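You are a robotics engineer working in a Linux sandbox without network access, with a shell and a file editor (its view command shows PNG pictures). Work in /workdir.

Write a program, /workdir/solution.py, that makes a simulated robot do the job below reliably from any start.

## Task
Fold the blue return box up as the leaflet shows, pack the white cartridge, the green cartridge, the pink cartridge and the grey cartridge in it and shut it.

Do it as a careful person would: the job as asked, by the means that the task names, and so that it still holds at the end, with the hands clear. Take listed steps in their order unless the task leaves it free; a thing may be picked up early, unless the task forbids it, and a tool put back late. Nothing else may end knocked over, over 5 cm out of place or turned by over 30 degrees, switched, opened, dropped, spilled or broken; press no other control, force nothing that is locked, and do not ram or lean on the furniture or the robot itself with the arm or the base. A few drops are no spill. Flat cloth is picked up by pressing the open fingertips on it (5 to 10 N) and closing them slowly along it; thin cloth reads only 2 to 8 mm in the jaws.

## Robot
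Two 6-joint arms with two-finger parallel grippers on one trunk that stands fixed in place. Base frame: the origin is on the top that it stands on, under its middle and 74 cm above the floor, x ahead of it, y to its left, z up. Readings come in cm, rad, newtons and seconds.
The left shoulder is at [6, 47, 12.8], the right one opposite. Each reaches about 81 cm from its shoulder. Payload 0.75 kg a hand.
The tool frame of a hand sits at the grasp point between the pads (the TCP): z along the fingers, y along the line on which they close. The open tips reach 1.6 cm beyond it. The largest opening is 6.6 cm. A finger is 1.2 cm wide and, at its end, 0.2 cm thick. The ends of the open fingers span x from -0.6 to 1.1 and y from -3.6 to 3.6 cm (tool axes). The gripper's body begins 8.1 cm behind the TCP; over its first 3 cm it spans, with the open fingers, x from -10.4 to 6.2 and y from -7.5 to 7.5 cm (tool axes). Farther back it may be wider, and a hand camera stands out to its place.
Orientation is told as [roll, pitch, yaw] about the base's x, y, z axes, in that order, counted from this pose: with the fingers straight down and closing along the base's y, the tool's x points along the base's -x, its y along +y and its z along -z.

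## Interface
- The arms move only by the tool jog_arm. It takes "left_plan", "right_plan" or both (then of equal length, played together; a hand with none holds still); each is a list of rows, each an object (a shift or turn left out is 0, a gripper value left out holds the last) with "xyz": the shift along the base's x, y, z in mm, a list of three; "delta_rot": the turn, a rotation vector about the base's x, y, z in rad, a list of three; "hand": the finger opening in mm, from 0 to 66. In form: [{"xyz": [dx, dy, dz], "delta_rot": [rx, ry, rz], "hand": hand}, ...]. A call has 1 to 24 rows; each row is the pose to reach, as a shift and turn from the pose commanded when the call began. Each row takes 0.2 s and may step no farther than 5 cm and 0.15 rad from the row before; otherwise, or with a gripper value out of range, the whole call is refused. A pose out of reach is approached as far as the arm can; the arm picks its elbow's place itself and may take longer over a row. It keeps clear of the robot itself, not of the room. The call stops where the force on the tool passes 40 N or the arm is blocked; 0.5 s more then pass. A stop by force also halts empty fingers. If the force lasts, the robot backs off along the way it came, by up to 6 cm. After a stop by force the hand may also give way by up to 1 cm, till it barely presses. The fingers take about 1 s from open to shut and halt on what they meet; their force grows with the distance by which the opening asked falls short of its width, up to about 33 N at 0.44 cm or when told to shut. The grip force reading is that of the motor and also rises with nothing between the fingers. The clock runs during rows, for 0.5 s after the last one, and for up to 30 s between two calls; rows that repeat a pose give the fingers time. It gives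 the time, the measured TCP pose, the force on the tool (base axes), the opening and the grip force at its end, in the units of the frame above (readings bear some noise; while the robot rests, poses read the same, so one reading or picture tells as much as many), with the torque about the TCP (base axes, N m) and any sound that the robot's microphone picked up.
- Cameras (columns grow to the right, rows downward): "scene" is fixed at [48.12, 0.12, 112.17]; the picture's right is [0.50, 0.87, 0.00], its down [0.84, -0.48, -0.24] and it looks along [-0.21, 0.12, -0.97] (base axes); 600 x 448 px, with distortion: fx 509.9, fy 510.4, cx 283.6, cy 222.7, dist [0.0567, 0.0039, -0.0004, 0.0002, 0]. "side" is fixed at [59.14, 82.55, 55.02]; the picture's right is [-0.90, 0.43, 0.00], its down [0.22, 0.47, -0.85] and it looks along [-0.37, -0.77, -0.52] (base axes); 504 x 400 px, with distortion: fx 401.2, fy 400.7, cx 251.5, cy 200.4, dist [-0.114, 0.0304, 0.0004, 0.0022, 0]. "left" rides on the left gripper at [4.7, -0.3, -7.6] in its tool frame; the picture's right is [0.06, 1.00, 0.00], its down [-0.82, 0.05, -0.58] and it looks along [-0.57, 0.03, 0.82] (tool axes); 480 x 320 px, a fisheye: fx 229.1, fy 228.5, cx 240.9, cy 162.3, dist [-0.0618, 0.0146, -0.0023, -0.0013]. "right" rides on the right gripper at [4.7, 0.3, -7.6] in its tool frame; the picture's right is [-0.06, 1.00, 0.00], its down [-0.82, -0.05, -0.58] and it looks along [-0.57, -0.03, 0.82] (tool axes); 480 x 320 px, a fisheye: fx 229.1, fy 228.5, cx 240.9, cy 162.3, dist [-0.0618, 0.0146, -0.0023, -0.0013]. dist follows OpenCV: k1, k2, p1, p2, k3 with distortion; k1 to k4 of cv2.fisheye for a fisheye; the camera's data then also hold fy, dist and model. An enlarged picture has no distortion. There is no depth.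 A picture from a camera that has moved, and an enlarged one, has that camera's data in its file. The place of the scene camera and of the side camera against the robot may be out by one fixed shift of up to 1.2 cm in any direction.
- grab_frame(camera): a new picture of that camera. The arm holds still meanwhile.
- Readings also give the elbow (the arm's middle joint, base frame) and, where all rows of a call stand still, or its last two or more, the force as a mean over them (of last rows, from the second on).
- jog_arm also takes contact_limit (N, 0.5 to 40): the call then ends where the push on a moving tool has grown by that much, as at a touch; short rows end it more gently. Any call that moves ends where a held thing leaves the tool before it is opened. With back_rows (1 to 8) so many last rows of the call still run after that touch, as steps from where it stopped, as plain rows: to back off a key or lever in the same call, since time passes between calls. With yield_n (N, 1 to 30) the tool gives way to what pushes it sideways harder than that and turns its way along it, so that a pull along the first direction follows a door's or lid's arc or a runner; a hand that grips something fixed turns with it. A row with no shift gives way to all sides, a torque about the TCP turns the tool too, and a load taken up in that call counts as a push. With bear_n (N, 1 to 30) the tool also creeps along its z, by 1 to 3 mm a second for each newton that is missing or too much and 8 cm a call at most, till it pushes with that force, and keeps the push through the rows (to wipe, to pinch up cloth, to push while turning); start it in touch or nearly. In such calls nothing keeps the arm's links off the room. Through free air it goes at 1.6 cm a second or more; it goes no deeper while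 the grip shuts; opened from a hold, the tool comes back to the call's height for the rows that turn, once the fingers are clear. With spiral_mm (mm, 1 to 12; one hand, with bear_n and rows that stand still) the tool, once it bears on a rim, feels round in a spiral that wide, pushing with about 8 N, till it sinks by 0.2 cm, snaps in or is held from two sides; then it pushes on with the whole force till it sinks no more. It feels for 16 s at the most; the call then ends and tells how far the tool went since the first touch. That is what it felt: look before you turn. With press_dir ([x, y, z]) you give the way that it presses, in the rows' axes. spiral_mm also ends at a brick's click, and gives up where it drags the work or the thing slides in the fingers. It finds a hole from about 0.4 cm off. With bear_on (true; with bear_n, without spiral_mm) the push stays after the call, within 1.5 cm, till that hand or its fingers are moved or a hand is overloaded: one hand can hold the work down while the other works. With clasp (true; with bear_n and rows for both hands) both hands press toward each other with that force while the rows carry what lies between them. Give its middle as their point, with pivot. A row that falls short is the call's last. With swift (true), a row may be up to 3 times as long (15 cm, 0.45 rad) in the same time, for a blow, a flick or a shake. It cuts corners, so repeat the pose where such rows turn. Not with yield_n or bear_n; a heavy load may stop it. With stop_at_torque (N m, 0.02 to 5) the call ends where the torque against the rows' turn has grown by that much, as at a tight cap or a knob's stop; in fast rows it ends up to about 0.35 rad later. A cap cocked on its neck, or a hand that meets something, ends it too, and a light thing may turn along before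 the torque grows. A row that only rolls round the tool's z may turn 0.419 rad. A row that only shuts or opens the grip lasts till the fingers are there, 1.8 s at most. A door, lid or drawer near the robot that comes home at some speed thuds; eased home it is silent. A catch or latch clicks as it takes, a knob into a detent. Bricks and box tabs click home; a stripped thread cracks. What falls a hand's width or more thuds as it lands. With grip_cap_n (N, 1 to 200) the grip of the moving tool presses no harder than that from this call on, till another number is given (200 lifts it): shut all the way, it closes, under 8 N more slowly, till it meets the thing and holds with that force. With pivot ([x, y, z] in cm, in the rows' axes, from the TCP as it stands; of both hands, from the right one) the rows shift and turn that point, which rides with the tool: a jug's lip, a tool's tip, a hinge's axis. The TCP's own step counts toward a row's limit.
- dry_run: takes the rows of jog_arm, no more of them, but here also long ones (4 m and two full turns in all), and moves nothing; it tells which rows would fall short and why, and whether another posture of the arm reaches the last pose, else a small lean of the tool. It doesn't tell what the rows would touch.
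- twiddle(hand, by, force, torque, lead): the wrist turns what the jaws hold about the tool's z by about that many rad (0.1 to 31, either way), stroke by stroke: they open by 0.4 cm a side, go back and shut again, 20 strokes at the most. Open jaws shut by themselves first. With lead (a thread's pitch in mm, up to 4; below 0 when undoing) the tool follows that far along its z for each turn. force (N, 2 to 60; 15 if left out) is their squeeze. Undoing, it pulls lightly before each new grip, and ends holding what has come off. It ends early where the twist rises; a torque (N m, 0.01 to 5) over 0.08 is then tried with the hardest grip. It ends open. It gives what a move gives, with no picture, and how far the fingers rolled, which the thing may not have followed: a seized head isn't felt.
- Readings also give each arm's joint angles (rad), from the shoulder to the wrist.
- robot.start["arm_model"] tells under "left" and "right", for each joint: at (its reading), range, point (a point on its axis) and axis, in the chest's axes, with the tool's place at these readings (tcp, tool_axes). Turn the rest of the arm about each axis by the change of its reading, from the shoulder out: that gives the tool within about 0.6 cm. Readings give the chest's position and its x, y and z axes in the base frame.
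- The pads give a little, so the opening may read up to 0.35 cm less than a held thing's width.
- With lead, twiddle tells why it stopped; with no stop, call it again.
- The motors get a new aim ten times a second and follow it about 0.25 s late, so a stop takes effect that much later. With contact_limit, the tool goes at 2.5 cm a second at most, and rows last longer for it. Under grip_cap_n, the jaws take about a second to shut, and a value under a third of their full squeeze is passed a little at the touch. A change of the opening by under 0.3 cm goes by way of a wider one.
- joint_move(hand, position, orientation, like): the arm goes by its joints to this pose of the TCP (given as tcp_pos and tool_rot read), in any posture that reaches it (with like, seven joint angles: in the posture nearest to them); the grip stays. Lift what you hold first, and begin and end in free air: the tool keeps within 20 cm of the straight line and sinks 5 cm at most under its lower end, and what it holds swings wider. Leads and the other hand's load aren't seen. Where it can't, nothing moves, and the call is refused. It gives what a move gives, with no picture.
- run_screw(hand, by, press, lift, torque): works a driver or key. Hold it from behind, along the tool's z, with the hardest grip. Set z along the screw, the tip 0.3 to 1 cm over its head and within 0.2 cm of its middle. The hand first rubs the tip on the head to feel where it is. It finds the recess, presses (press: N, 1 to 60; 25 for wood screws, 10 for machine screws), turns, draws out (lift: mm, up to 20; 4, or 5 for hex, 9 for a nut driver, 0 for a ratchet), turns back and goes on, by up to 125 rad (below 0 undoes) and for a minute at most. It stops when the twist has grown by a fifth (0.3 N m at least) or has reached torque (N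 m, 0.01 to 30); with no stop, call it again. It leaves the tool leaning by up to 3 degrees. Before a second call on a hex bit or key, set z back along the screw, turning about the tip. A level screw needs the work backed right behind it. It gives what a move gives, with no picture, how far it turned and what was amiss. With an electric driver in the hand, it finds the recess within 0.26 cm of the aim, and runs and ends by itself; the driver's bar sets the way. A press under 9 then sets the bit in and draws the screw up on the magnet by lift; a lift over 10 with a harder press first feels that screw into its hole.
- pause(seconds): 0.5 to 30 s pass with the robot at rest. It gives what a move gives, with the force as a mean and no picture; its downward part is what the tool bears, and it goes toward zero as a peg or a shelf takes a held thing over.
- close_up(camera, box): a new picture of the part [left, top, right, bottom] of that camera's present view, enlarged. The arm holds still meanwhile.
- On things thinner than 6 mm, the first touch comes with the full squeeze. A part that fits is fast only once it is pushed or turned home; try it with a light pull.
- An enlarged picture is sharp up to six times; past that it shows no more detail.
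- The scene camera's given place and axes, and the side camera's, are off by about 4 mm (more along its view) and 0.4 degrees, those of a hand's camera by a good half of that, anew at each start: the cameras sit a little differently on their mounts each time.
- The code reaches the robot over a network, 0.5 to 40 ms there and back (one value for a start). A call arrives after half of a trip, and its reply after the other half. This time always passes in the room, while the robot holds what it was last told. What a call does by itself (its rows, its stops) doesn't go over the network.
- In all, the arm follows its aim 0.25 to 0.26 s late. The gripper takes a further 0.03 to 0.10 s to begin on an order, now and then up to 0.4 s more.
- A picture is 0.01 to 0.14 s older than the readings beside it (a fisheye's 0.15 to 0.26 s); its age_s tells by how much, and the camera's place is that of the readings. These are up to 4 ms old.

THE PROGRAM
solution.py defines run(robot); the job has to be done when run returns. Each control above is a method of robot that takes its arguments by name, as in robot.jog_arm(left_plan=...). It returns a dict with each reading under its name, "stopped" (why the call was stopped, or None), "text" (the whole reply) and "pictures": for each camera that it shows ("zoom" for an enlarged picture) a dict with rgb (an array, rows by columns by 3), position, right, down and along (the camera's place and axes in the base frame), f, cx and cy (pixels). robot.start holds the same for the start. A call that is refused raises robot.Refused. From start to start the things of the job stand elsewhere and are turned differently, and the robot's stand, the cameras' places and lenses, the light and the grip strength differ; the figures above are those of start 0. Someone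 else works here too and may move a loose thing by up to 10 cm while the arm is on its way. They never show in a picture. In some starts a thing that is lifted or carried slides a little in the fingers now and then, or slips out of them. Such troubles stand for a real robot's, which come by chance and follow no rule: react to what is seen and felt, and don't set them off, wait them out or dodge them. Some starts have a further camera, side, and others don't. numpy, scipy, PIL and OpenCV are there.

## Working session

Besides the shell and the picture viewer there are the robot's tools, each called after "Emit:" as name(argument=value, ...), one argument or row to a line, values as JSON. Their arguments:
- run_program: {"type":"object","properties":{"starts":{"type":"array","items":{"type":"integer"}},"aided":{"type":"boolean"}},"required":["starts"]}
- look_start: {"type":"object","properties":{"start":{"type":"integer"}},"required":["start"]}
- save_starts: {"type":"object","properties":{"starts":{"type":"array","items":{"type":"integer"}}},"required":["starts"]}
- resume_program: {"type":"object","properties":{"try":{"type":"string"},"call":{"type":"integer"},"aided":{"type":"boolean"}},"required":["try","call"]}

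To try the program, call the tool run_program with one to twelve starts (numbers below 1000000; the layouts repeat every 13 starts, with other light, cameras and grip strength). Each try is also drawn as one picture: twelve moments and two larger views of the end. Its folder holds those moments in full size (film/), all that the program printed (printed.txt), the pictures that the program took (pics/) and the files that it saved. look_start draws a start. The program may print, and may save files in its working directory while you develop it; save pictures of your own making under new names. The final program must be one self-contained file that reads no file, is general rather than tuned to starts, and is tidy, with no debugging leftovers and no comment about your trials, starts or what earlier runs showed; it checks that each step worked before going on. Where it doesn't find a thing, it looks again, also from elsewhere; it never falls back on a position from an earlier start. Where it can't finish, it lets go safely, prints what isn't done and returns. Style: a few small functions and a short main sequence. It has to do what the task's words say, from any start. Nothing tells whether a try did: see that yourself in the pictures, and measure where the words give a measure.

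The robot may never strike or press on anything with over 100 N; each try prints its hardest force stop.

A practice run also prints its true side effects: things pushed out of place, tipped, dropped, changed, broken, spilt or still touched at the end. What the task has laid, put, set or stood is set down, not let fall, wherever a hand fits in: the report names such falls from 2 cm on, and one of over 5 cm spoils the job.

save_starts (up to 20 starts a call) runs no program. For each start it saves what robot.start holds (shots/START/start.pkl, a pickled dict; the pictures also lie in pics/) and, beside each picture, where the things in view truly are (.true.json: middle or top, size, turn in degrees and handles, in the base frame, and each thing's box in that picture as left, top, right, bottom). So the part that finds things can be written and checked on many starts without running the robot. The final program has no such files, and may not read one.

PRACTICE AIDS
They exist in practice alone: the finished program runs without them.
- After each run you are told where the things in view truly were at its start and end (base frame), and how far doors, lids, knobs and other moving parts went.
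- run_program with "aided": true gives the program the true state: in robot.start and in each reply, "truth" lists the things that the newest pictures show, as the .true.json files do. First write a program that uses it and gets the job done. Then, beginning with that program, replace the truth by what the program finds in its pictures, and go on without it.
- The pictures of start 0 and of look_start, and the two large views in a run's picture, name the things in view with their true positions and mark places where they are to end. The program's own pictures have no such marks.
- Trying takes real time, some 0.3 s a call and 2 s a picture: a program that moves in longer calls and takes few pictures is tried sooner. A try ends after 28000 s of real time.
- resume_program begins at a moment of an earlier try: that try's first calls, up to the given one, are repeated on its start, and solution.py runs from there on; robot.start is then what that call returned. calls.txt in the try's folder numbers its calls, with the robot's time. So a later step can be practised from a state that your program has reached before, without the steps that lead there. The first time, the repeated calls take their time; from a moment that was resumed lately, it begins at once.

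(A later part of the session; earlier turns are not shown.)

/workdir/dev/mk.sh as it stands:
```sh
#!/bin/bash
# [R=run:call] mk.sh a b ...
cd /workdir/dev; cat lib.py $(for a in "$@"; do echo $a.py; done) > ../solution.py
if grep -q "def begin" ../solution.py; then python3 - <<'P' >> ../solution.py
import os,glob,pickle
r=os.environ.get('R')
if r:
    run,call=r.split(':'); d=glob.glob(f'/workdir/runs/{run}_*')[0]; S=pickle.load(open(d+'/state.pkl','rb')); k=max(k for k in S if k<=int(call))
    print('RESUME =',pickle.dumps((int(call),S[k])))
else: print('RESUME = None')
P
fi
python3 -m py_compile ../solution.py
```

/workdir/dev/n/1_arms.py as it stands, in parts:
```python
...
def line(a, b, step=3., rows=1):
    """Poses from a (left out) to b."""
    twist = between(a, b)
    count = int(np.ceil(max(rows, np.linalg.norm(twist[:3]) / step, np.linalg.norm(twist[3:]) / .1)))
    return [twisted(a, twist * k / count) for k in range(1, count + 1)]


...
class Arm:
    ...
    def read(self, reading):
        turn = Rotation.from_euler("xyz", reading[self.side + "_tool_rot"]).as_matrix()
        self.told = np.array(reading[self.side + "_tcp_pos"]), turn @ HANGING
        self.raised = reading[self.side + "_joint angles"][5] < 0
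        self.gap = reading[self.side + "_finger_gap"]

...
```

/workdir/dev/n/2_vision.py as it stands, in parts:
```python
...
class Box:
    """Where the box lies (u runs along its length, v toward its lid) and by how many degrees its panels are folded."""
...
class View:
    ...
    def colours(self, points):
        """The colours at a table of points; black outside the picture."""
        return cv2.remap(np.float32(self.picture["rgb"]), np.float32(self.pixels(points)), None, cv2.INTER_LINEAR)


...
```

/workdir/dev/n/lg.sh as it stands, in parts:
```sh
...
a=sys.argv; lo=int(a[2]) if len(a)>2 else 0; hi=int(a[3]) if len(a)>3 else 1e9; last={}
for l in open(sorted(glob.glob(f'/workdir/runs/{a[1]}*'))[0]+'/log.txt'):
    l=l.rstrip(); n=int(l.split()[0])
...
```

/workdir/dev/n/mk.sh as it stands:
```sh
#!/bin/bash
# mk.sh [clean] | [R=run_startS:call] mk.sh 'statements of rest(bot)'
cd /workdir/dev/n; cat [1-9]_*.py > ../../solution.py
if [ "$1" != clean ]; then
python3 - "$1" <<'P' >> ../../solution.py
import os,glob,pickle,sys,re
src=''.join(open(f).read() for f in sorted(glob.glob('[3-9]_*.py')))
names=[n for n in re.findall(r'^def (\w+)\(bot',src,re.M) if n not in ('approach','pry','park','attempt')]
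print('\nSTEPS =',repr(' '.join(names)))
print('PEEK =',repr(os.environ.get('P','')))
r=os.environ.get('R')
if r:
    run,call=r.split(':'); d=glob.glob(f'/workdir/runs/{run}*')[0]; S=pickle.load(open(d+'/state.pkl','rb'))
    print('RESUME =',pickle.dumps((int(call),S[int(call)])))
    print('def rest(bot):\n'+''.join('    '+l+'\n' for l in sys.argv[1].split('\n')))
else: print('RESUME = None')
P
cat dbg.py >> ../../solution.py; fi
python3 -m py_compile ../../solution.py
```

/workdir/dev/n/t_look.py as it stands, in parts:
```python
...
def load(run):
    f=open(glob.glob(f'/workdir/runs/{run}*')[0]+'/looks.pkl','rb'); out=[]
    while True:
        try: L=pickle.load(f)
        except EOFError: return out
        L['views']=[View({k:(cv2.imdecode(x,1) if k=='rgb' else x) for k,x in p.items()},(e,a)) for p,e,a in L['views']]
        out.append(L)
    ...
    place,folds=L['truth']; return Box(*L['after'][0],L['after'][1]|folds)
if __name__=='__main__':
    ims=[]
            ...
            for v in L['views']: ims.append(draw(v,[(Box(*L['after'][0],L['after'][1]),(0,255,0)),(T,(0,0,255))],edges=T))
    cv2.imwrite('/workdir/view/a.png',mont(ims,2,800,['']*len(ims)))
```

Emit:
run_program(
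  starts=[1,2,3,4,5,10],
  aided=true,
)

```text
start 1: the program ran to its end; ended at 1091 s after 767 calls; force stops 1, the hardest at 40 N; side effects: none; picture: runs/080_start1/film.png
truly, at the start (base frame, cm): blue return box middle [24.1, -5.6, 0.2], turned 91.0 degrees; white cartridge middle [12.6, 25.0, 1.5], turned -71.0 degrees; blue return box inside top [23.7, -5.6, 0.3], turned 91.0 degrees; green cartridge middle [19.0, 26.8, 1.5], turned -77.0 degrees; pink cartridge middle [25.5, 28.7, 1.5], turned -71.0 degrees; grey cartridge middle [31.9, 30.5, 1.5], turned -77.0 degrees; blue return box left inner wall middle [24.7, -26.5, 0.2], turned to 0.0 degrees (shut 90.0, open 0.0); small filter tray middle [22.3, 27.8, 0.6], turned -74.0 degrees; blue return box left wall top middle [24.6, -23.0, 0.2], turned to 0.0 degrees (shut 90.0, open 0.0); blue return box left front ear middle [34.1, -18.8, 0.2], turned to -0.0 degrees (shut 90.0, open 0.0); blue return box left outer wall middle [24.5, -19.6, 0.2], turned to 0.0 degrees (shut 90.0, open 0.0); blue return box right inner wall middle [23.6, 15.4, 0.2], turned to 0.0 degrees (shut 90.0, open 0.0); blue return box left back ear middle [14.8, -19.3, 0.2], turned to 0.0 degrees (shut 90.0, open 0.0); blue return box right wall top middle [23.7, 11.9, 0.2], turned to 0.0 degrees (shut 90.0, open 0.0); blue return box right front ear middle [33.5, 8.2, 0.2], turned to -0.0 degrees (shut 90.0, open 0.0)
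truly, at the end (base frame, cm): blue return box middle [28.5, -3.3, 0.2], turned 85.0 degrees; white cartridge middle [25.3, -8.2, 1.4], turned -5.0 degrees; blue return box inside top [28.1, -3.3, 0.3], turned 85.0 degrees; green cartridge middle [25.5, -1.5, 1.4], turned -6.0 degrees; pink cartridge middle [30.3, -5.1, 1.4], turned -4.0 degrees; grey cartridge middle [29.9, 1.4, 1.4], turned -6.0 degrees; blue return box right wall top middle [29.4, 7.2, 6.5], turned to 82.2 degrees (shut 90.0, open 0.0); blue return box left wall top middle [27.6, -13.8, 6.5], turned to 87.1 degrees (shut 90.0, open 0.0); blue return box right outer wall middle [29.4, 7.5, 3.3], turned to 89.6 degrees (shut 90.0, open 0.0); blue return box right front ear middle [33.1, 6.8, 3.2], turned to 89.6 degrees (shut 90.0, open 0.0); blue return box right inner wall middle [29.4, 6.8, 3.4], turned to 97.0 degrees (shut 90.0, open 0.0); blue return box right lid wing middle [29.3, 5.8, 3.9], turned to 103.2 degrees (shut 90.0, open 0.0); blue return box right back ear middle [25.8, 7.5, 3.1], turned to 89.6 degrees (shut 90.0, open 0.0); blue return box left front ear middle [31.3, -14.1, 3.2], turned to 89.6 degrees (shut 90.0, open 0.0); blue return box left lid wing middle [27.7, -12.8, 3.9], turned to 94.4 degrees (shut 90.0, open 0.0); blue return box left outer wall middle [27.5, -14.1, 3.3], turned to 89.6 degrees (shut 90.0, open 0.0)
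truly, parts that move: blue return box left inner wall turns from 90 (shut) to 0 (open) degrees: 0 at the start, 0 to 109.5 on the way, 92.2 at the end; blue return box left wall top turns from 90 (shut) to 0 (open) degrees: 0 at the start, -0.4 to 99.2 on the way, 87.1 at the end; blue return box left front ear turns from 90 (shut) to 0 (open) degrees: -0 at the start, -19.5 to 97.7 on the way, 89.6 at the end; blue return box left outer wall turns from 90 (shut) to 0 (open) degrees: 0 at the start, -6.4 to 90.6 on the way, 89.6 at the end; blue return box right inner wall turns from 90 (shut) to 0 (open) degrees: 0 at the start, 0 to 110.6 on the way, 97 at the end; blue return box left back ear turns from 90 (shut) to 0 (open) degrees: 0 at the start, -8.9 to 124.8 on the way, 89.6 at the end; blue return box right wall top turns from 90 (shut) to 0 (open) degrees: 0 at the start, -0.5 to 98.7 on the way, 82.2 at the end; blue return box right front ear turns from 90 (shut) to 0 (open) degrees: -0 at the start, -21.3 to 110.7 on the way, 89.6 at the end
Trying again: the end wall's tabs have not clicked home.
Trying again: the end wall's tabs have not clicked home.

start 2: the program ran to its end; ended at 520 s after 362 calls; force stops 0; side effects: filter box left front ear is still touched; filter box left back ear is still touched; picture: runs/080_start2/film.png
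truly, at the start (base frame, cm): blue return box middle [22.8, -6.9, 0.2], turned 80.0 degrees; white cartridge middle [34.0, 44.6, 1.5], turned -175.0 degrees; blue return box inside top [22.4, -6.8, 0.3], turned 80.0 degrees; green cartridge middle [34.2, 37.9, 1.5], turned 179.0 degrees; pink cartridge middle [34.5, 31.2, 1.5], turned -175.0 degrees; grey cartridge middle [34.7, 24.5, 1.5], turned 179.0 degrees; blue return box left front ear middle [30.1, -21.8, 0.2], turned to -0.0 degrees (shut 90.0, open 0.0); small filter tray middle [34.4, 34.6, 0.6], turned -178.0 degrees; blue return box left inner wall middle [19.3, -27.5, 0.2], turned to 0.0 degrees (shut 90.0, open 0.0); blue return box left wall top middle [19.9, -24.1, 0.2], turned to 0.0 degrees (shut 90.0, open 0.0); blue return box right inner wall middle [26.2, 13.7, 0.2], turned to 0.0 degrees (shut 90.0, open 0.0); blue return box left outer wall middle [20.4, -20.7, 0.2], turned to 0.0 degrees (shut 90.0, open 0.0); blue return box right wall top middle [25.7, 10.4, 0.2], turned to 0.0 degrees (shut 90.0, open 0.0); blue return box right outer wall middle [25.1, 6.9, 0.2], turned to 0.0 degrees (shut 90.0, open 0.0); blue return box right back ear middle [15.5, 8.0, 0.2], turned to 0.0 degrees (shut 90.0, open 0.0); blue return box right front ear middle [34.5, 4.8, 0.2], turned to -0.0 degrees (shut 90.0, open 0.0)
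truly, at the end (base frame, cm): blue return box middle [30.3, -3.2, 0.5], turned 87.0 degrees; white cartridge middle [34.0, 44.6, 1.5], turned -175.0 degrees; blue return box inside top [29.9, -3.2, 0.7], turned 87.0 degrees; green cartridge middle [34.2, 37.9, 1.5], turned 179.0 degrees; pink cartridge middle [34.5, 31.2, 1.5], turned -175.0 degrees; grey cartridge middle [34.7, 24.5, 1.5], turned 179.0 degrees; blue return box left front ear middle [33.6, -15.3, 3.1], turned to 64.1 degrees (shut 90.0, open 0.0); blue return box left back ear middle [25.9, -14.7, 3.1], turned to 67.5 degrees (shut 90.0, open 0.0); blue return box left outer wall middle [29.6, -17.1, 0.2], turned to 2.2 degrees (shut 90.0, open 0.0); blue return box left wall top middle [29.4, -20.6, 0.2], turned to -0.0 degrees (shut 90.0, open 0.0); blue return box right wall top middle [31.1, 11.4, 6.4], turned to 43.4 degrees (shut 90.0, open 0.0); blue return box left lid wing middle [21.5, -15.2, 12.8], turned to 1.2 degrees (shut 90.0, open 0.0); blue return box left inner wall middle [29.2, -24.1, 0.2], turned to 0.1 degrees (shut 90.0, open 0.0); blue return box right inner wall middle [30.9, 8.3, 7.5], turned to 68.3 degrees (shut 90.0, open 0.0); blue return box front wall middle [36.9, -3.6, 3.7], turned to 91.3 degrees (shut 90.0, open 0.0); blue return box back wall middle [23.7, -2.9, 3.7], turned to 91.4 degrees (shut 90.0, open 0.0)
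truly, parts that move: blue return box left front ear turns from 90 (shut) to 0 (open) degrees: -0 at the start, -17.9 to 77.2 on the way, 64.1 at the end; blue return box left inner wall turns from 90 (shut) to 0 (open) degrees: 0 at the start, 0 to 1.8 on the way, 0.1 at the end; blue return box left wall top turns from 90 (shut) to 0 (open) degrees: 0 at the start, -0.4 to 1.2 on the way, -0 at the end; blue return box right inner wall turns from 90 (shut) to 0 (open) degrees: 0 at the start, 0 to 115.2 on the way, 68.3 at the end; blue return box left outer wall turns from 90 (shut) to 0 (open) degrees: 0 at the start, -3.9 to 2.8 on the way, 2.2 at the end; blue return box right wall top turns from 90 (shut) to 0 (open) degrees: 0 at the start, 0 to 77.6 on the way, 43.4 at the end; blue return box right outer wall turns from 90 (shut) to 0 (open) degrees: 0 at the start, -0.9 to 91.3 on the way, 51.5 at the end; blue return box right back ear turns from 90 (shut) to 0 (open) degrees: 0 at the start, -23.5 to 121.5 on the way, 88.3 at the end
Trying again: the end wall springs open.
Trying again: the end wall springs open.
FAILED 362 look_at_flap['left'] the end wall springs open

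start 3: the program ran to its end; ended at 537 s after 387 calls; force stops 0; side effects: filter box left front ear is still touched; filter box left back ear is still touched; picture: runs/080_start3/film.png
truly, at the start (base frame, cm): blue return box middle [25.6, -5.8, 0.2], turned 63.0 degrees; white cartridge middle [29.5, 45.2, 1.5], turned -153.0 degrees; blue return box inside top [25.3, -5.6, 0.3], turned 63.0 degrees; green cartridge middle [32.2, 39.1, 1.5], turned -159.0 degrees; pink cartridge middle [35.0, 33.0, 1.5], turned -153.0 degrees; grey cartridge middle [37.8, 26.9, 1.5], turned -159.0 degrees; small filter tray middle [33.6, 36.1, 0.6], turned -156.0 degrees; blue return box left front ear middle [28.1, -22.2, 0.2], turned to -0.0 degrees (shut 90.0, open 0.0); blue return box left inner wall middle [16.1, -24.4, 0.2], turned to 0.0 degrees (shut 90.0, open 0.0); blue return box left wall top middle [17.6, -21.3, 0.2], turned to 0.0 degrees (shut 90.0, open 0.0); blue return box left outer wall middle [19.2, -18.2, 0.2], turned to 0.0 degrees (shut 90.0, open 0.0); blue return box front wall middle [34.3, -10.3, 0.2], turned to 0.0 degrees (shut 90.0, open 0.0); blue return box right inner wall middle [35.2, 12.8, 0.2], turned to 0.0 degrees (shut 90.0, open 0.0)
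truly, at the end (base frame, cm): blue return box middle [30.5, -3.3, 0.8], turned 88.0 degrees; white cartridge middle [29.5, 45.2, 1.5], turned -153.0 degrees; blue return box inside top [30.1, -3.3, 1.0], turned 88.0 degrees; green cartridge middle [32.2, 39.1, 1.5], turned -159.0 degrees; pink cartridge middle [35.0, 33.0, 1.5], turned -153.0 degrees; grey cartridge middle [37.8, 26.9, 1.5], turned -159.0 degrees; blue return box left front ear middle [33.9, -15.2, 3.1], turned to 69.3 degrees (shut 90.0, open 0.0); blue return box left back ear middle [26.4, -14.6, 3.1], turned to 75.5 degrees (shut 90.0, open 0.0); blue return box left outer wall middle [30.0, -17.3, 0.2], turned to 3.6 degrees (shut 90.0, open 0.0); blue return box left wall top middle [29.9, -20.8, 0.2], turned to -0.0 degrees (shut 90.0, open 0.0); blue return box right wall top middle [31.0, 11.0, 7.0], turned to 43.6 degrees (shut 90.0, open 0.0); blue return box left lid wing middle [21.5, -15.9, 12.7], turned to 1.1 degrees (shut 90.0, open 0.0); blue return box left inner wall middle [29.8, -24.2, 0.2], turned to 0.1 degrees (shut 90.0, open 0.0); blue return box front wall middle [37.1, -3.8, 3.9], turned to 90.9 degrees (shut 90.0, open 0.0); blue return box right inner wall middle [30.9, 7.9, 7.9], turned to 70.1 degrees (shut 90.0, open 0.0); blue return box right outer wall middle [30.9, 9.3, 4.1], turned to 51.3 degrees (shut 90.0, open 0.0)
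truly, parts that move: blue return box left front ear turns from 90 (shut) to 0 (open) degrees: -0 at the start, -17.8 to 73.5 on the way, 69.3 at the end; blue return box left inner wall turns from 90 (shut) to 0 (open) degrees: 0 at the start, 0 to 2.8 on the way, 0.1 at the end; blue return box left wall top turns from 90 (shut) to 0 (open) degrees: 0 at the start, -0.4 to 1.6 on the way, -0 at the end; blue return box left outer wall turns from 90 (shut) to 0 (open) degrees: 0 at the start, -5.8 to 3.9 on the way, 3.6 at the end; blue return box front wall turns from 90 (shut) to 0 (open) degrees: 0 at the start, 0 to 92 on the way, 90.9 at the end; blue return box right inner wall turns from 90 (shut) to 0 (open) degrees: 0 at the start, 0 to 118 on the way, 70.1 at the end; blue return box left back ear turns from 90 (shut) to 0 (open) degrees: 0 at the start, -8.9 to 123.3 on the way, 75.5 at the end; blue return box left lid wing turns from 90 (shut) to 0 (open) degrees: 0 at the start, 0 to 1.4 on the way, 1.1 at the end
Trying again: the end wall springs open.
Trying again: the end wall springs open.
FAILED 387 look_at_flap['left'] the end wall springs open

start 4: the program ran to its end; ended at 516 s after 371 calls; force stops 0; side effects: filter box left front ear is still touched; filter box left back ear is still touched; picture: runs/080_start4/film.png
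truly, at the start (base frame, cm): blue return box middle [24.5, -1.9, 0.2], turned 71.0 degrees; white cartridge middle [17.7, 34.9, 1.5], turned -85.0 degrees; blue return box inside top [24.1, -1.8, 0.3], turned 71.0 degrees; green cartridge middle [24.4, 35.1, 1.5], turned -91.0 degrees; pink cartridge middle [31.1, 35.3, 1.5], turned -85.0 degrees; grey cartridge middle [37.8, 35.5, 1.5], turned -91.0 degrees; small filter tray middle [27.7, 35.2, 0.6], turned -88.0 degrees; blue return box right inner wall middle [31.4, 17.8, 0.2], turned to 0.0 degrees (shut 90.0, open 0.0); blue return box right wall top middle [30.3, 14.6, 0.2], turned to 0.0 degrees (shut 90.0, open 0.0); blue return box right outer wall middle [29.1, 11.3, 0.2], turned to 0.0 degrees (shut 90.0, open 0.0); blue return box right back ear middle [19.8, 14.0, 0.2], turned to 0.0 degrees (shut 90.0, open 0.0); blue return box left front ear middle [29.1, -17.8, 0.2], turned to -0.0 degrees (shut 90.0, open 0.0); blue return box right front ear middle [38.1, 7.6, 0.2], turned to -0.0 degrees (shut 90.0, open 0.0); blue return box right lid wing middle [10.0, 16.0, 0.2], turned to 0.0 degrees (shut 90.0, open 0.0); blue return box left inner wall middle [17.5, -21.7, 0.2], turned to 0.0 degrees (shut 90.0, open 0.0); blue return box left wall top middle [18.7, -18.4, 0.2], turned to 0.0 degrees (shut 90.0, open 0.0)
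truly, at the end (base frame, cm): blue return box middle [30.1, -2.7, 0.7], turned 88.0 degrees; white cartridge middle [17.7, 34.9, 1.5], turned -85.0 degrees; blue return box inside top [29.7, -2.7, 0.8], turned 88.0 degrees; green cartridge middle [24.4, 35.1, 1.5], turned -91.0 degrees; pink cartridge middle [31.1, 35.3, 1.5], turned -85.0 degrees; grey cartridge middle [37.8, 35.5, 1.5], turned -91.0 degrees; blue return box left front ear middle [33.6, -15.0, 3.1], turned to 60.9 degrees (shut 90.0, open 0.0); blue return box left back ear middle [25.9, -14.2, 3.1], turned to 70.7 degrees (shut 90.0, open 0.0); blue return box left outer wall middle [29.6, -16.7, 0.2], turned to 2.8 degrees (shut 90.0, open 0.0); blue return box left wall top middle [29.5, -20.2, 0.2], turned to 0.0 degrees (shut 90.0, open 0.0); blue return box right wall top middle [30.7, 11.8, 6.6], turned to 35.8 degrees (shut 90.0, open 0.0); blue return box left lid wing middle [19.9, -15.0, 12.2], turned to 0.1 degrees (shut 90.0, open 0.0); blue return box left inner wall middle [29.3, -23.6, 0.2], turned to 0.1 degrees (shut 90.0, open 0.0); blue return box front wall middle [36.7, -3.2, 3.8], turned to 90.9 degrees (shut 90.0, open 0.0); blue return box right inner wall middle [30.6, 8.8, 8.0], turned to 70.9 degrees (shut 90.0, open 0.0); blue return box right outer wall middle [30.6, 9.9, 3.8], turned to 51.3 degrees (shut 90.0, open 0.0)
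truly, parts that move: blue return box right inner wall turns from 90 (shut) to 0 (open) degrees: 0 at the start, -0.1 to 120.6 on the way, 70.9 at the end; blue return box right wall top turns from 90 (shut) to 0 (open) degrees: 0 at the start, 0 to 77.7 on the way, 35.8 at the end; blue return box right outer wall turns from 90 (shut) to 0 (open) degrees: 0 at the start, -0.1 to 91.1 on the way, 51.3 at the end; blue return box right back ear turns from 90 (shut) to 0 (open) degrees: 0 at the start, -21.8 to 120.3 on the way, 88.3 at the end; blue return box left front ear turns from 90 (shut) to 0 (open) degrees: -0 at the start, -17.5 to 74.4 on the way, 60.9 at the end; blue return box right front ear turns from 90 (shut) to 0 (open) degrees: -0 at the start, -20.7 to 110.7 on the way, 87.9 at the end; blue return box right lid wing turns from 90 (shut) to 0 (open) degrees: 0 at the start, -1.1 to 1.4 on the way, 1 at the end; blue return box left inner wall turns from 90 (shut) to 0 (open) degrees: 0 at the start, 0 to 1.8 on the way, 0.1 at the end
Trying again: the end wall springs open.
Trying again: the end wall springs open.
FAILED 371 look_at_flap['left'] the end wall springs open

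start 5: the program ran to its end; ended at 856 s after 641 calls; force stops 1, the hardest at 40 N; side effects: none; picture: runs/080_start5/film.png
truly, at the start (base frame, cm): blue return box middle [24.2, -4.3, 0.2], turned 99.0 degrees; white cartridge middle [29.7, 25.7, 1.5], turned 16.0 degrees; blue return box inside top [23.8, -4.4, 0.3], turned 99.0 degrees; green cartridge middle [28.2, 32.3, 1.5], turned 10.0 degrees; pink cartridge middle [26.7, 38.8, 1.5], turned 16.0 degrees; grey cartridge middle [25.2, 45.3, 1.5], turned 10.0 degrees; small filter tray middle [27.5, 35.5, 0.6], turned 13.0 degrees; blue return box left inner wall middle [27.6, -25.0, 0.2], turned to 0.0 degrees (shut 90.0, open 0.0); blue return box left wall top middle [27.0, -21.6, 0.2], turned to 0.0 degrees (shut 90.0, open 0.0); blue return box left front ear middle [35.9, -16.1, 0.2], turned to -0.0 degrees (shut 90.0, open 0.0); blue return box left outer wall middle [26.5, -18.1, 0.2], turned to 0.0 degrees (shut 90.0, open 0.0); blue return box right inner wall middle [20.8, 16.3, 0.2], turned to 0.0 degrees (shut 90.0, open 0.0); blue return box right front ear middle [31.6, 10.5, 0.2], turned to -0.0 degrees (shut 90.0, open 0.0); blue return box left back ear middle [16.8, -19.2, 0.2], turned to 0.0 degrees (shut 90.0, open 0.0); blue return box right wall top middle [21.4, 12.9, 0.2], turned to 0.0 degrees (shut 90.0, open 0.0); blue return box right outer wall middle [22.0, 9.5, 0.2], turned to 0.0 degrees (shut 90.0, open 0.0)
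truly, at the end (base frame, cm): blue return box middle [27.3, -1.9, 0.2], turned 145.0 degrees; white cartridge middle [29.5, -7.8, 1.4], turned 55.0 degrees; blue return box inside top [27.0, -2.3, 0.3], turned 145.0 degrees; green cartridge middle [23.9, -4.3, 1.4], turned 55.0 degrees; pink cartridge middle [26.7, 38.8, 1.5], turned 16.0 degrees; grey cartridge middle [25.2, 45.3, 1.5], turned 10.0 degrees; small filter tray middle [27.5, 35.5, 0.6], turned 13.0 degrees; blue return box right front ear middle [20.9, 7.3, 3.4], turned to 89.5 degrees (shut 90.0, open 0.0); blue return box left lid wing middle [32.8, -14.9, 13.1], turned to -1.0 degrees (shut 90.0, open 0.0); blue return box front wall middle [31.2, 3.7, 3.3], turned to 86.0 degrees (shut 90.0, open 0.0); blue return box right wall top middle [18.7, 4.1, 6.5], turned to 88.7 degrees (shut 90.0, open 0.0); blue return box right outer wall middle [18.4, 4.3, 3.3], turned to 89.5 degrees (shut 90.0, open 0.0); blue return box right inner wall middle [19.0, 3.9, 3.4], turned to 90.7 degrees (shut 90.0, open 0.0); blue return box tuck flap middle [22.7, -8.4, 22.2], turned to -0.0 degrees (shut 90.0, open 0.0); blue return box lid middle [23.0, -7.9, 12.9], turned to -0.5 degrees (shut 90.0, open 0.0); blue return box right back ear middle [16.5, 1.0, 3.3], turned to 89.6 degrees (shut 90.0, open 0.0)
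truly, parts that move: blue return box left inner wall turns from 90 (shut) to 0 (open) degrees: 0 at the start, 0 to 99.3 on the way, 88 at the end; blue return box left wall top turns from 90 (shut) to 0 (open) degrees: 0 at the start, -0.4 to 99.4 on the way, 91.3 at the end; blue return box left front ear turns from 90 (shut) to 0 (open) degrees: -0 at the start, -19.4 to 97 on the way, 89.5 at the end; blue return box left outer wall turns from 90 (shut) to 0 (open) degrees: 0 at the start, -5.4 to 90.7 on the way, 89.5 at the end; blue return box right inner wall turns from 90 (shut) to 0 (open) degrees: 0 at the start, 0 to 109.5 on the way, 90.7 at the end; blue return box right front ear turns from 90 (shut) to 0 (open) degrees: -0 at the start, -22.5 to 111.9 on the way, 89.5 at the end; blue return box left back ear turns from 90 (shut) to 0 (open) degrees: 0 at the start, -8.4 to 123.4 on the way, 89.6 at the end; blue return box right wall top turns from 90 (shut) to 0 (open) degrees: 0 at the start, 0 to 98.4 on the way, 88.7 at the end
Trying again: the cartridge is no longer where it was.
Trying again: the cartridge is no longer where it was.
Trying again: the cartridge is no longer where it was.
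Trying again: the cartridge is no longer where it was.
Trying again: the cartridge is no longer where it was.
Trying again: the cartridge is no longer where it was.
Trying again: the cartridge is no longer where it was.
Trying again: the cartridge is no longer where it was.
Trying again: the cartridge is no longer where it was.
Trying again: the cartridge is no longer where it was.
FAILED 641 pick[[26.5, 40.1]] a cartridge is still outside the box

start 10: the program ran to its end; ended at 1001 s after 713 calls; force stops 1, the hardest at 40 N; side effects: none; picture: runs/080_start10/film.png
truly, at the start (base frame, cm): blue return box middle [27.6, -6.5, 0.2], turned 124.0 degrees; white cartridge middle [21.9, 26.1, 1.5], turned -39.0 degrees; blue return box inside top [27.3, -6.8, 0.3], turned 124.0 degrees; green cartridge middle [26.4, 31.1, 1.5], turned -45.0 degrees; pink cartridge middle [30.9, 36.1, 1.5], turned -39.0 degrees; grey cartridge middle [35.3, 41.1, 1.5], turned -45.0 degrees; blue return box front wall middle [35.7, -1.1, 0.2], turned to 0.0 degrees (shut 90.0, open 0.0); blue return box right front ear middle [28.1, 10.0, 0.2], turned to -0.0 degrees (shut 90.0, open 0.0); blue return box right outer wall middle [19.8, 5.1, 0.2], turned to 0.0 degrees (shut 90.0, open 0.0); blue return box right wall top middle [17.9, 8.0, 0.2], turned to 0.0 degrees (shut 90.0, open 0.0); blue return box right inner wall middle [16.0, 10.8, 0.2], turned to 0.0 degrees (shut 90.0, open 0.0); blue return box back wall middle [19.5, -12.0, 0.2], turned to -0.0 degrees (shut 90.0, open 0.0); blue return box right back ear middle [12.1, -0.7, 0.2], turned to 0.0 degrees (shut 90.0, open 0.0); small filter tray middle [28.6, 33.6, 0.6], turned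 -42.0 degrees; blue return box left front ear middle [43.2, -12.4, 0.2], turned to -0.0 degrees (shut 90.0, open 0.0); blue return box left outer wall middle [35.4, -18.2, 0.2], turned to 0.0 degrees (shut 90.0, open 0.0)
truly, at the end (base frame, cm): blue return box middle [26.3, -2.3, 0.2], turned 86.0 degrees; white cartridge middle [23.3, -7.1, 1.4], turned -2.0 degrees; blue return box inside top [25.9, -2.3, 0.3], turned 86.0 degrees; green cartridge middle [23.4, -0.5, 1.4], turned -3.0 degrees; pink cartridge middle [29.2, -4.2, 1.4], turned -3.0 degrees; grey cartridge middle [28.7, 2.3, 1.4], turned -3.0 degrees; blue return box right wall top middle [27.1, 8.2, 6.5], turned to 87.3 degrees (shut 90.0, open 0.0); blue return box left wall top middle [25.6, -12.8, 6.5], turned to 89.4 degrees (shut 90.0, open 0.0); blue return box right outer wall middle [27.1, 8.5, 3.3], turned to 89.6 degrees (shut 90.0, open 0.0); blue return box right front ear middle [30.7, 7.9, 3.2], turned to 89.6 degrees (shut 90.0, open 0.0); blue return box right inner wall middle [27.0, 7.8, 3.4], turned to 92.1 degrees (shut 90.0, open 0.0); blue return box right lid wing middle [26.9, 6.8, 3.9], turned to 103.2 degrees (shut 90.0, open 0.0); blue return box right back ear middle [23.4, 8.4, 3.1], turned to 89.6 degrees (shut 90.0, open 0.0); blue return box left front ear middle [29.2, -13.1, 3.2], turned to 89.6 degrees (shut 90.0, open 0.0); blue return box left outer wall middle [25.5, -13.2, 3.3], turned to 89.6 degrees (shut 90.0, open 0.0); blue return box left lid wing middle [25.6, -11.6, 3.9], turned to 100.8 degrees (shut 90.0, open 0.0)
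truly, parts that move: blue return box front wall turns from 90 (shut) to 0 (open) degrees: 0 at the start, 0 to 92.1 on the way, 89.8 at the end; blue return box right front ear turns from 90 (shut) to 0 (open) degrees: -0 at the start, -21.2 to 109.2 on the way, 89.6 at the end; blue return box right outer wall turns from 90 (shut) to 0 (open) degrees: 0 at the start, -0.1 to 91 on the way, 89.6 at the end; blue return box right wall top turns from 90 (shut) to 0 (open) degrees: 0 at the start, -1 to 98.4 on the way, 87.3 at the end; blue return box right inner wall turns from 90 (shut) to 0 (open) degrees: 0 at the start, 0 to 109.5 on the way, 92.1 at the end; blue return box back wall turns from 90 (shut) to 0 (open) degrees: -0 at the start, -0 to 92 on the way, 90.6 at the end; blue return box right back ear turns from 90 (shut) to 0 (open) degrees: 0 at the start, -21.7 to 125.6 on the way, 89.6 at the end; blue return box left front ear turns from 90 (shut) to 0 (open) degrees: -0 at the start, -19.9 to 98.6 on the way, 89.6 at the end
Trying again: the end flap's edge has not come up.
```

```bash
cd /workdir; sed -i 's#runs/{a\[1\]}\*#runs/{a[1]}#' dev/n/lg.sh; sed -i "s#runs/{run}\*')#runs/{run}')#" dev/n/mk.sh dev/n/t_look.py; dev/n/lg.sh 080_start2 | cut -c1-150
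```

```text
0 >> find_blank[] t 0
1 >> square_up[] t 0
4 look [22.2 -7.2 80.6] 
11 bear 4 l tip [14.9 -0 0.3] F [0 1 9] gap 0.0
18 bear 4 r tip [-21 0 0.6] F [1 1 7] gap 0.0
21 lag [0.1 0.2 -1.1] l tip [6.6 -3.6 11.5] F [1 -2 -6] gap 6.58
24 look [25.6 -16.1 84.6] 
24 >> calibrate_scene[] t 33
25 >> calibrate['right'] t 33
44 >> fold_box[] t 56
44 >> hold_blank[] t 56
56 bear 6 r tip [-21 0.1 0.6] F [2 0 15] gap 0.0
56 >> calibrate['left'] t 71
75 >> fold_wall[1] t 94
75 >> pry_ear[1] t 94
84 bear 2 l tip [15.6 9.4 3.2] F [-2 6 9] gap 6.58
91 look l [25.6 -17 85.6] be+=18/17
96 grip 0.0 l tip [11.2 10.4 0.9] F [-3 10 5] gap 0.21
100 grip 3 l tip [11.8 6.6 2.9] F [4 -7 -7] gap 2.96
104 look l [25.8 -16.9 85.1] be+=0/3 B=65 L=0 T=0
104 >> fold_wall[-1] t 138
104 >> pry_ear[-1] t 138
116 bear 2 l tip [15.7 -9.8 3.1] F [-2 4 9] gap 6.54
123 look l [26 -17.2 84.1] fe+=20/20
131 grip 0.0 l tip [11.4 -10.7 0.8] F [7 -6 -1] gap 0.19
134 bear 18 l tip [11.3 -4.5 2.8] F [-5 13 26] gap 0.41
136 grip 3 l tip [12.1 -6.3 4] F [-3 4 4] gap 2.97
140 look l [25.8 -16.8 85.3] fe+=0/0 F=81 fe-=/-5
141 >> hold_front['right'] t 200
143 look [25.7 -16.9 85] F=81/80
147 look r [25.7 -16.9 84.9] B=65/62
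150 grip 0.0 r tip [-2.4 -6.6 2.9] F [6 5 0] gap 0.16
151 bear 8 r tip [-2.2 -6.8 2.9] F [3 1 14] gap 0.17
151 >> push_ears['left'] t 212
153 look [25.9 -16.7 84.5] F=90/90
166 look l [25.9 -16.9 86.5] be+=64/64 B=65/66 fe+=77/79
166 >> pry_end[] t 235
178 bear 2 l tip [23.1 0.2 3.1] F [1 0 9] gap 6.56
185 look l [26 -17.1 86.2] i+=12/12
185 >> lift_end['left'] t 262
200 >> look_at_flap['left'] t 283
203 look l [26 -17.1 86.1] B=65/59 fe+=77/88 i+=17/13 o+=43/44 t+=16/18
205 >> drag['right', '.'] t 293
209 look [28.3 -4.1 88.7] 
209 >> release['right'] t 298
211 grip 4.0 r tip [-2.3 -6.6 2.8] F [5 6 2] gap 3.97
212 >> hold_front['left'] t 304
214 look [28.2 -3.9 88.7] fe+=77/79 F=90/81
225 grip 0.0 l tip [2.5 -6.4 3.1] F [3 -3 -0] gap 0.17
226 bear 10 l tip [2.2 -6.6 3.1] F [6 -10 12] gap 0.18
226 >> push_ears['right'] t 321
228 look [28.3 -4.4 89] fe+=77/87 F=90/90
239 look r [29.1 -3.9 87.6] o+=43/36 be-=66/66 fe-=76/76
239 >> lie_across_ears[] t 343
244 bear 2 r tip [-9.3 3.6 7.5] F [-1 -0 5] gap 5.97
246 bear 7 r tip [-8.8 -0.5 6.8] F [-13 -6 13] gap 5.97
247 look [29.1 -4 87.7] be+=64/88 B=91 be-=66/74
247 >> release['left'] t 358
249 grip 4.0 l tip [2.6 -6.8 3.3] F [-7 8 -1] gap 3.97
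250 lag [0 -0.2 -1.2] l tip [16.7 -9 12.8] F [12 -11 -1] gap 3.97
250 >> crease_ears['left'] t 364
252 look [29.2 -3.9 88.3] fe-=76/73
258 look l [29.2 -3.9 88.3] fe+=77/84
271 look l [29.4 -3.8 87.9] be+=85 B=91/92 fe+=85 o+=32
271 >> roll_end['left'] t 392
289 lag [0.1 0.3 -1.1] l tip [10.2 -0.1 1.4] F [9 -16 -1] gap 2.75
290 ! stopped in row 4 (left hand): the held thing left the tool
290 lag [0.2 0.3 -1.2] l tip [10.8 -0.2 1.4] F [-5 8 -1] gap 1.33
291 grip 0.0 l tip [10.8 -0.2 1.4] F [8 -14 0] gap 0.82
292 grip 0.95 l tip [10.8 -0.1 1.4] F [-3 4 -0] gap 1.04
293 bear 10 l tip [10.7 -0.4 0.6] F [1 -1 8] gap 0.87
295 grip 4.640000000000001 l tip [10.6 -0.4 1.2] F [-3 4 -1] gap 4.63
297 >> look_at_flap['left'] t 431
300 look l [29.6 -3.8 88.1] err [-0 -0.3 0.1] tilt 2 i+=21/65 o+=46/51 t+=33/43 be-=66/70 fe-=76/68
300 FAILED roll_end the end wall springs open
300 >> roll_end['left'] t 432
302 look [29.6 -3.8 88.1] err [0 -0.3 0.1] tilt 2
310 look l [29.6 -3.8 88.1] err [0 -0.3 0.1] tilt 2
321 lag [0.3 0.2 -1] l tip [10.8 -0.3 1.6] F [9 -16 -3] gap 1.45
322 grip 0.0 l tip [10.9 -0.3 1.7] F [5 -8 0] gap 0.81
323 grip 0.95 l tip [10.9 -0.3 1.7] F [5 -9 -4] gap 1.01
324 bear 10 l tip [10.8 -0.6 0.9] F [2 -2 7] gap 0.95
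326 grip 4.53 l tip [10.8 -0.6 1.4] F [-3 4 -2] gap 4.53
328 >> look_at_flap['left'] t 475
331 look l [29.7 -3.8 88.1] err [-0.1 -0.5 0.1] tilt 3 i+=51/67 t+=47/43 fe-=76/64
331 FAILED roll_end the end wall springs open
331 >> roll_end['left'] t 476
333 look [29.7 -3.7 88.2] err [-0.1 -0.4 0.2] tilt 2
341 look l [29.7 -3.7 88.1] err [-0.1 -0.4 0.1] tilt 2
348 ! stopped in row 4 (left hand): the held thing left the tool
351 ! stopped in row 4 (left hand): the held thing left the tool
353 grip 0.0 l tip [10.7 -0.8 2.8] F [9 -13 -0] gap 0.8
354 grip 0.95 l tip [10.7 -0.8 2.8] F [-4 7 -1] gap 0.92
355 bear 10 l tip [10.7 -1 1.5] F [0 2 9] gap 0.97
356 ! stopped in row 1 (left hand): the held thing left the tool
357 grip 4.5600000000000005 l tip [10.6 -1.4 2.1] F [4 -7 -5] gap 4.57
359 lag [-0.3 -0.2 1.3] l tip [22.7 -0.7 11] F [-0 -1 4] gap 6.59
359 >> look_at_flap['left'] t 519
362 look l [29.9 -3.6 87.5] tilt 2 i+=63/68 o+=45 t+=57/43
362 FAILED roll_end the end wall springs open
362 FAILED fold_box the end wall springs open
```

```bash
cd /workdir; for s in 1 3 4 5 10; do echo == $s; dev/n/lg.sh 080_start$s | awk '/>> crease_ears..left/{f=1} />> hold_end/{f=0} f' | grep -v look_at_flap | cut -c1-130 | head -24; done
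```

```text
== 1
247 >> crease_ears['left'] t 354
257 look l [29.3 -4 88.8] fe+=77/85
270 look l [29.5 -3.9 87.6] be+=87 fe+=5 o+=39 be-=66/70
281 look l [30 -3.7 85.2] fe+=91 be-=66/66
281 >> roll_end['left'] t 402
283 look [30.1 -3.6 85.1] B=90/91
302 grip 0.0 l tip [10.6 -0.3 2.4] F [6 -12 -1] gap 0.86
303 grip 0.95 l tip [10.6 -0.3 2.4] F [4 -6 -0] gap 0.95
304 bear 10 l tip [10.5 -0.5 1.8] F [1 -3 10] gap 1.02
306 grip 4.59 l tip [10.5 -0.5 2.1] F [-4 5 -3] gap 4.6
311 look l [30.4 -3.6 84.7] L=0/-0 o+=88 be-=66/62
311 >> press_end['left', -1, 10] t 443
318 bear 10 l tip [9.3 -1.2 6.9] F [-4 7 14] gap 0.01
319 FAILED roll_end the end wall's tabs have not clicked home
319 >> roll_end['left'] t 459
328 look l [30.4 -3.6 84.7] o+=88/90
340 grip 0.0 l tip [10.7 -0.5 2] F [9 -15 1] gap 0.8
341 grip 0.95 l tip [10.7 -0.4 2] F [7 -13 -0] gap 1.02
342 bear 10 l tip [10.7 -0.6 1.3] F [2 -3 8] gap 1.04
344 grip 4.62 l tip [10.7 -0.8 1.8] F [-5 6 -3] gap 4.63
349 look l [30.5 -3.6 84.4] tilt 1 o+=87 t+=90/69
349 >> press_end['left', -1, 10] t 495
355 bear 10 l tip [9.3 -1.4 6.9] F [-2 4 13] gap 0.0
356 FAILED roll_end the end wall's tabs have not clicked home
== 3
256 >> crease_ears['left'] t 361
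266 look l [29.1 -3.8 88.3] err [-0.3 0.1 0.3] be+=63/66
276 look l [29.1 -3.9 88.7] err [-0.3 0 -0.3] be+=100 fe+=85 o+=4
276 >> roll_end['left'] t 388
276 >> lift_end['left'] t 388
278 look [29.1 -3.9 88.6] err [-0.3 -0 -0.4]
295 look l [29.3 -4 88.4] i+=21/13 o+=42 t+=17/22
305 look l [29.3 -4 88.5] o+=42/44
317 ! stopped in row 1 (left hand): the held thing left the tool
318 grip 0.0 l tip [10.8 -0.7 2.4] F [-2 5 -9] gap 0.81
319 grip 0.95 l tip [10.6 -1 3] F [0 1 -1] gap 1.05
320 bear 10 l tip [10.5 -1.3 2.4] F [3 1 9] gap 1.08
321 ! stopped in row 1 (left hand): the held thing left the tool
322 grip 4.5600000000000005 l tip [10.5 -1.3 2.6] F [0 -2 -7] gap 4.57
324 lag [-0.2 -0.5 1.4] l tip [22.9 -1 11.1] F [1 -1 4] gap 6.58
327 look l [29.6 -4 87.9] err [-0.3 -0 -0.1] i+=57/66 o+=49 t+=51/44
327 FAILED roll_end the end wall springs open
327 >> roll_end['left'] t 456
329 look [29.6 -4 88] err [-0.3 -0 -0]
337 look l [29.6 -4 87.9] err [-0.3 0 -0.1] o+=49/51
349 grip 0.0 l tip [10.7 -0.5 1.8] F [9 -18 0] gap 0.8
350 grip 0.95 l tip [10.7 -0.5 1.8] F [-2 5 -1] gap 0.92
351 bear 10 l tip [10.6 -0.7 0.8] F [1 0 9] gap 1.01
352 ! stopped in row 1 (left hand): the held thing left the tool
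== 4
259 >> crease_ears['left'] t 364
261 look [29.1 -3.8 88.7] B=90/92
284 look l [29.4 -3.8 88] be+=103 fe+=86 o+=35
284 >> roll_end['left'] t 396
302 ! stopped in row 4 (left hand): the held thing left the tool
303 grip 0.0 l tip [10.7 -0.5 1.7] F [7 -14 -2] gap 0.84
304 grip 0.95 l tip [10.8 -0.5 1.7] F [3 -6 -5] gap 0.96
305 bear 10 l tip [10.7 -0.9 1] F [-0 1 8] gap 1.03
307 grip 4.57 l tip [10.6 -0.8 1.3] F [-3 4 -4] gap 4.62
312 look l [29.5 -3.6 88.8] tilt 2 i+=52/65 o+=48/51 t+=48/44 be-=65/72 fe-=75/64
312 FAILED roll_end the end wall springs open
312 >> roll_end['left'] t 435
314 look [29.5 -3.5 88.7] tilt 1
322 look l [29.5 -3.6 88.7] tilt 1
328 ! stopped in row 4 (left hand): the held thing left the tool
334 grip 0.0 l tip [10.6 -0.6 2.8] F [7 -11 -0] gap 0.81
335 grip 0.95 l tip [10.6 -0.5 2.8] F [6 -11 0] gap 1.0
336 bear 10 l tip [10.6 -0.7 2] F [0 0 8] gap 1.06
338 grip 4.61 l tip [10.3 -0.7 2.6] F [-0 -1 -1] gap 4.63
343 look l [29.6 -3.5 88.3] tilt 1 i+=55/67 t+=49/44
343 FAILED roll_end the end wall springs open
343 >> roll_end['left'] t 478
345 look [29.6 -3.5 88.1] tilt 1
350 look l [29.7 -3.5 88.2] tilt 1
== 5
254 >> crease_ears['left'] t 360
267 lag [-0.4 -0.1 -1.1] l tip [6.3 -2.6 10.9] F [-2 3 -8] gap 0.0
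276 look l [29.3 -3.8 88.4] be+=83 fe+=-3 o+=24
291 look l [29.6 -3.7 86.9] be+=85 fe+=89 o+=15 be-=67/70
291 >> roll_end['left'] t 417
291 >> lift_end['left'] t 417
293 look [29.6 -3.7 86.9] B=89/88
306 lag [0.6 0.6 -2] l tip [25.7 0.1 7.6] F [9 -5 -3] gap 6.62
309 look l [30 -4.3 85.8] i+=20/14 o+=49 t+=19/23 be-=67/75 fe-=73/74
319 look l [30 -4.3 85.8] o+=49/51
331 grip 0.0 l tip [10.8 -0.6 2.4] F [4 -5 -2] gap 0.85
332 grip 0.95 l tip [10.8 -0.7 2.4] F [3 -5 -3] gap 0.95
333 ! heard: click, click
333 bear 10 l tip [10.7 -0.8 1.6] F [2 -2 8] gap 1.0
334 ! stopped in row 1 (left hand): the held thing left the tool
335 grip 4.59 l tip [10.7 -1.3 2.3] F [5 -10 -4] gap 4.56
337 lag [-0.2 -0.4 1.2] l tip [22.8 -0.9 10.9] F [2 -3 4] gap 6.56
340 look l [30.1 -4.3 85.3] tilt 1 L=0/-0 i+=89 o+=87 t+=88/82
340 >> press_end['left', -1, 10] t 484
345 bear 10 l tip [9.2 -1.1 6.5] F [-4 7 13] gap 0.01
== 10
272 >> crease_ears['left'] t 377
274 look [29.2 -3.9 88.5] F=90/89
282 look l [29.2 -3.9 88.6] fe+=71/85
295 look l [29.2 -3.9 88.2] be+=45 fe+=2 o+=36
311 look l [29.1 -3.9 88.7] be+=88 fe+=90 o+=38
311 >> roll_end['left'] t 436
313 look [28.8 -3.8 88.6] err [-0.5 0.1 0.6] B=90/91
330 grip 0.0 l tip [10.4 -0.3 2.5] F [3 -10 1] gap 0.83
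331 grip 0.95 l tip [10.6 -0.5 2.5] F [2 -4 -2] gap 1.01
332 ! heard: click, click
332 bear 10 l tip [10.5 -0.7 1.5] F [2 -4 8] gap 0.98
334 grip 4.53 l tip [10.6 -0.7 2] F [-2 2 -1] gap 4.56
339 look l [29.4 -3.9 88.5] tilt 1 L=0/-0 o+=86 t+=90/82 fe-=78/69
339 >> press_end['left', -1, 10] t 474
346 bear 10 l tip [9.4 -1.3 6.7] F [-3 5 13] gap 0.0
```

```bash
cd /workdir; cat > /tmp/rect.py <<'P'
import sys; sys.argv=['x']
exec(open('/workdir/dev/n/t_look.py').read().split("if __name__")[0])
ims=[]
for run,ns in (('080_start2',(91,178,185)),):
  for L in load(run):
    if L['n'] in ns or (L['step'].startswith('pry_end')):
        b=Box(*L['after'][0]); 
        for v in L['views'][:1]:
            if v.picture.get('model')!='fisheye': continue
            us=np.arange(7,27,.025); vs=np.arange(-8,8,.025)
            P=b.origin+us[None,:,None]*b.U+vs[:,None,None]*b.V+.3*Z
            im=v.colours(P)[...,::-1]; im=np.uint8(255*(im/255)**.6).copy()
            for u in range(7,27):
                x=int((u-7)/.025); cv2.line(im,(x,0),(x,12),(0,0,255),1); cv2.putText(im,str(u),(x+2,22),0,.4,(0,0,255))
            for w in range(-8,8):
                y=int((w+8)/.025); cv2.line(im,(0,y),(12,y),(0,0,255),1); cv2.putText(im,str(w),(14,y+4),0,.4,(0,0,255))
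            ims.append(im); print(L['n'],L['step'])
cv2.imwrite('/workdir/view/a.png',np.hstack(ims[:2]))
P
python3 /tmp/rect.py
```

```text
91 pry_ear[1]
176 pry_end[]
185 pry_end[]
```

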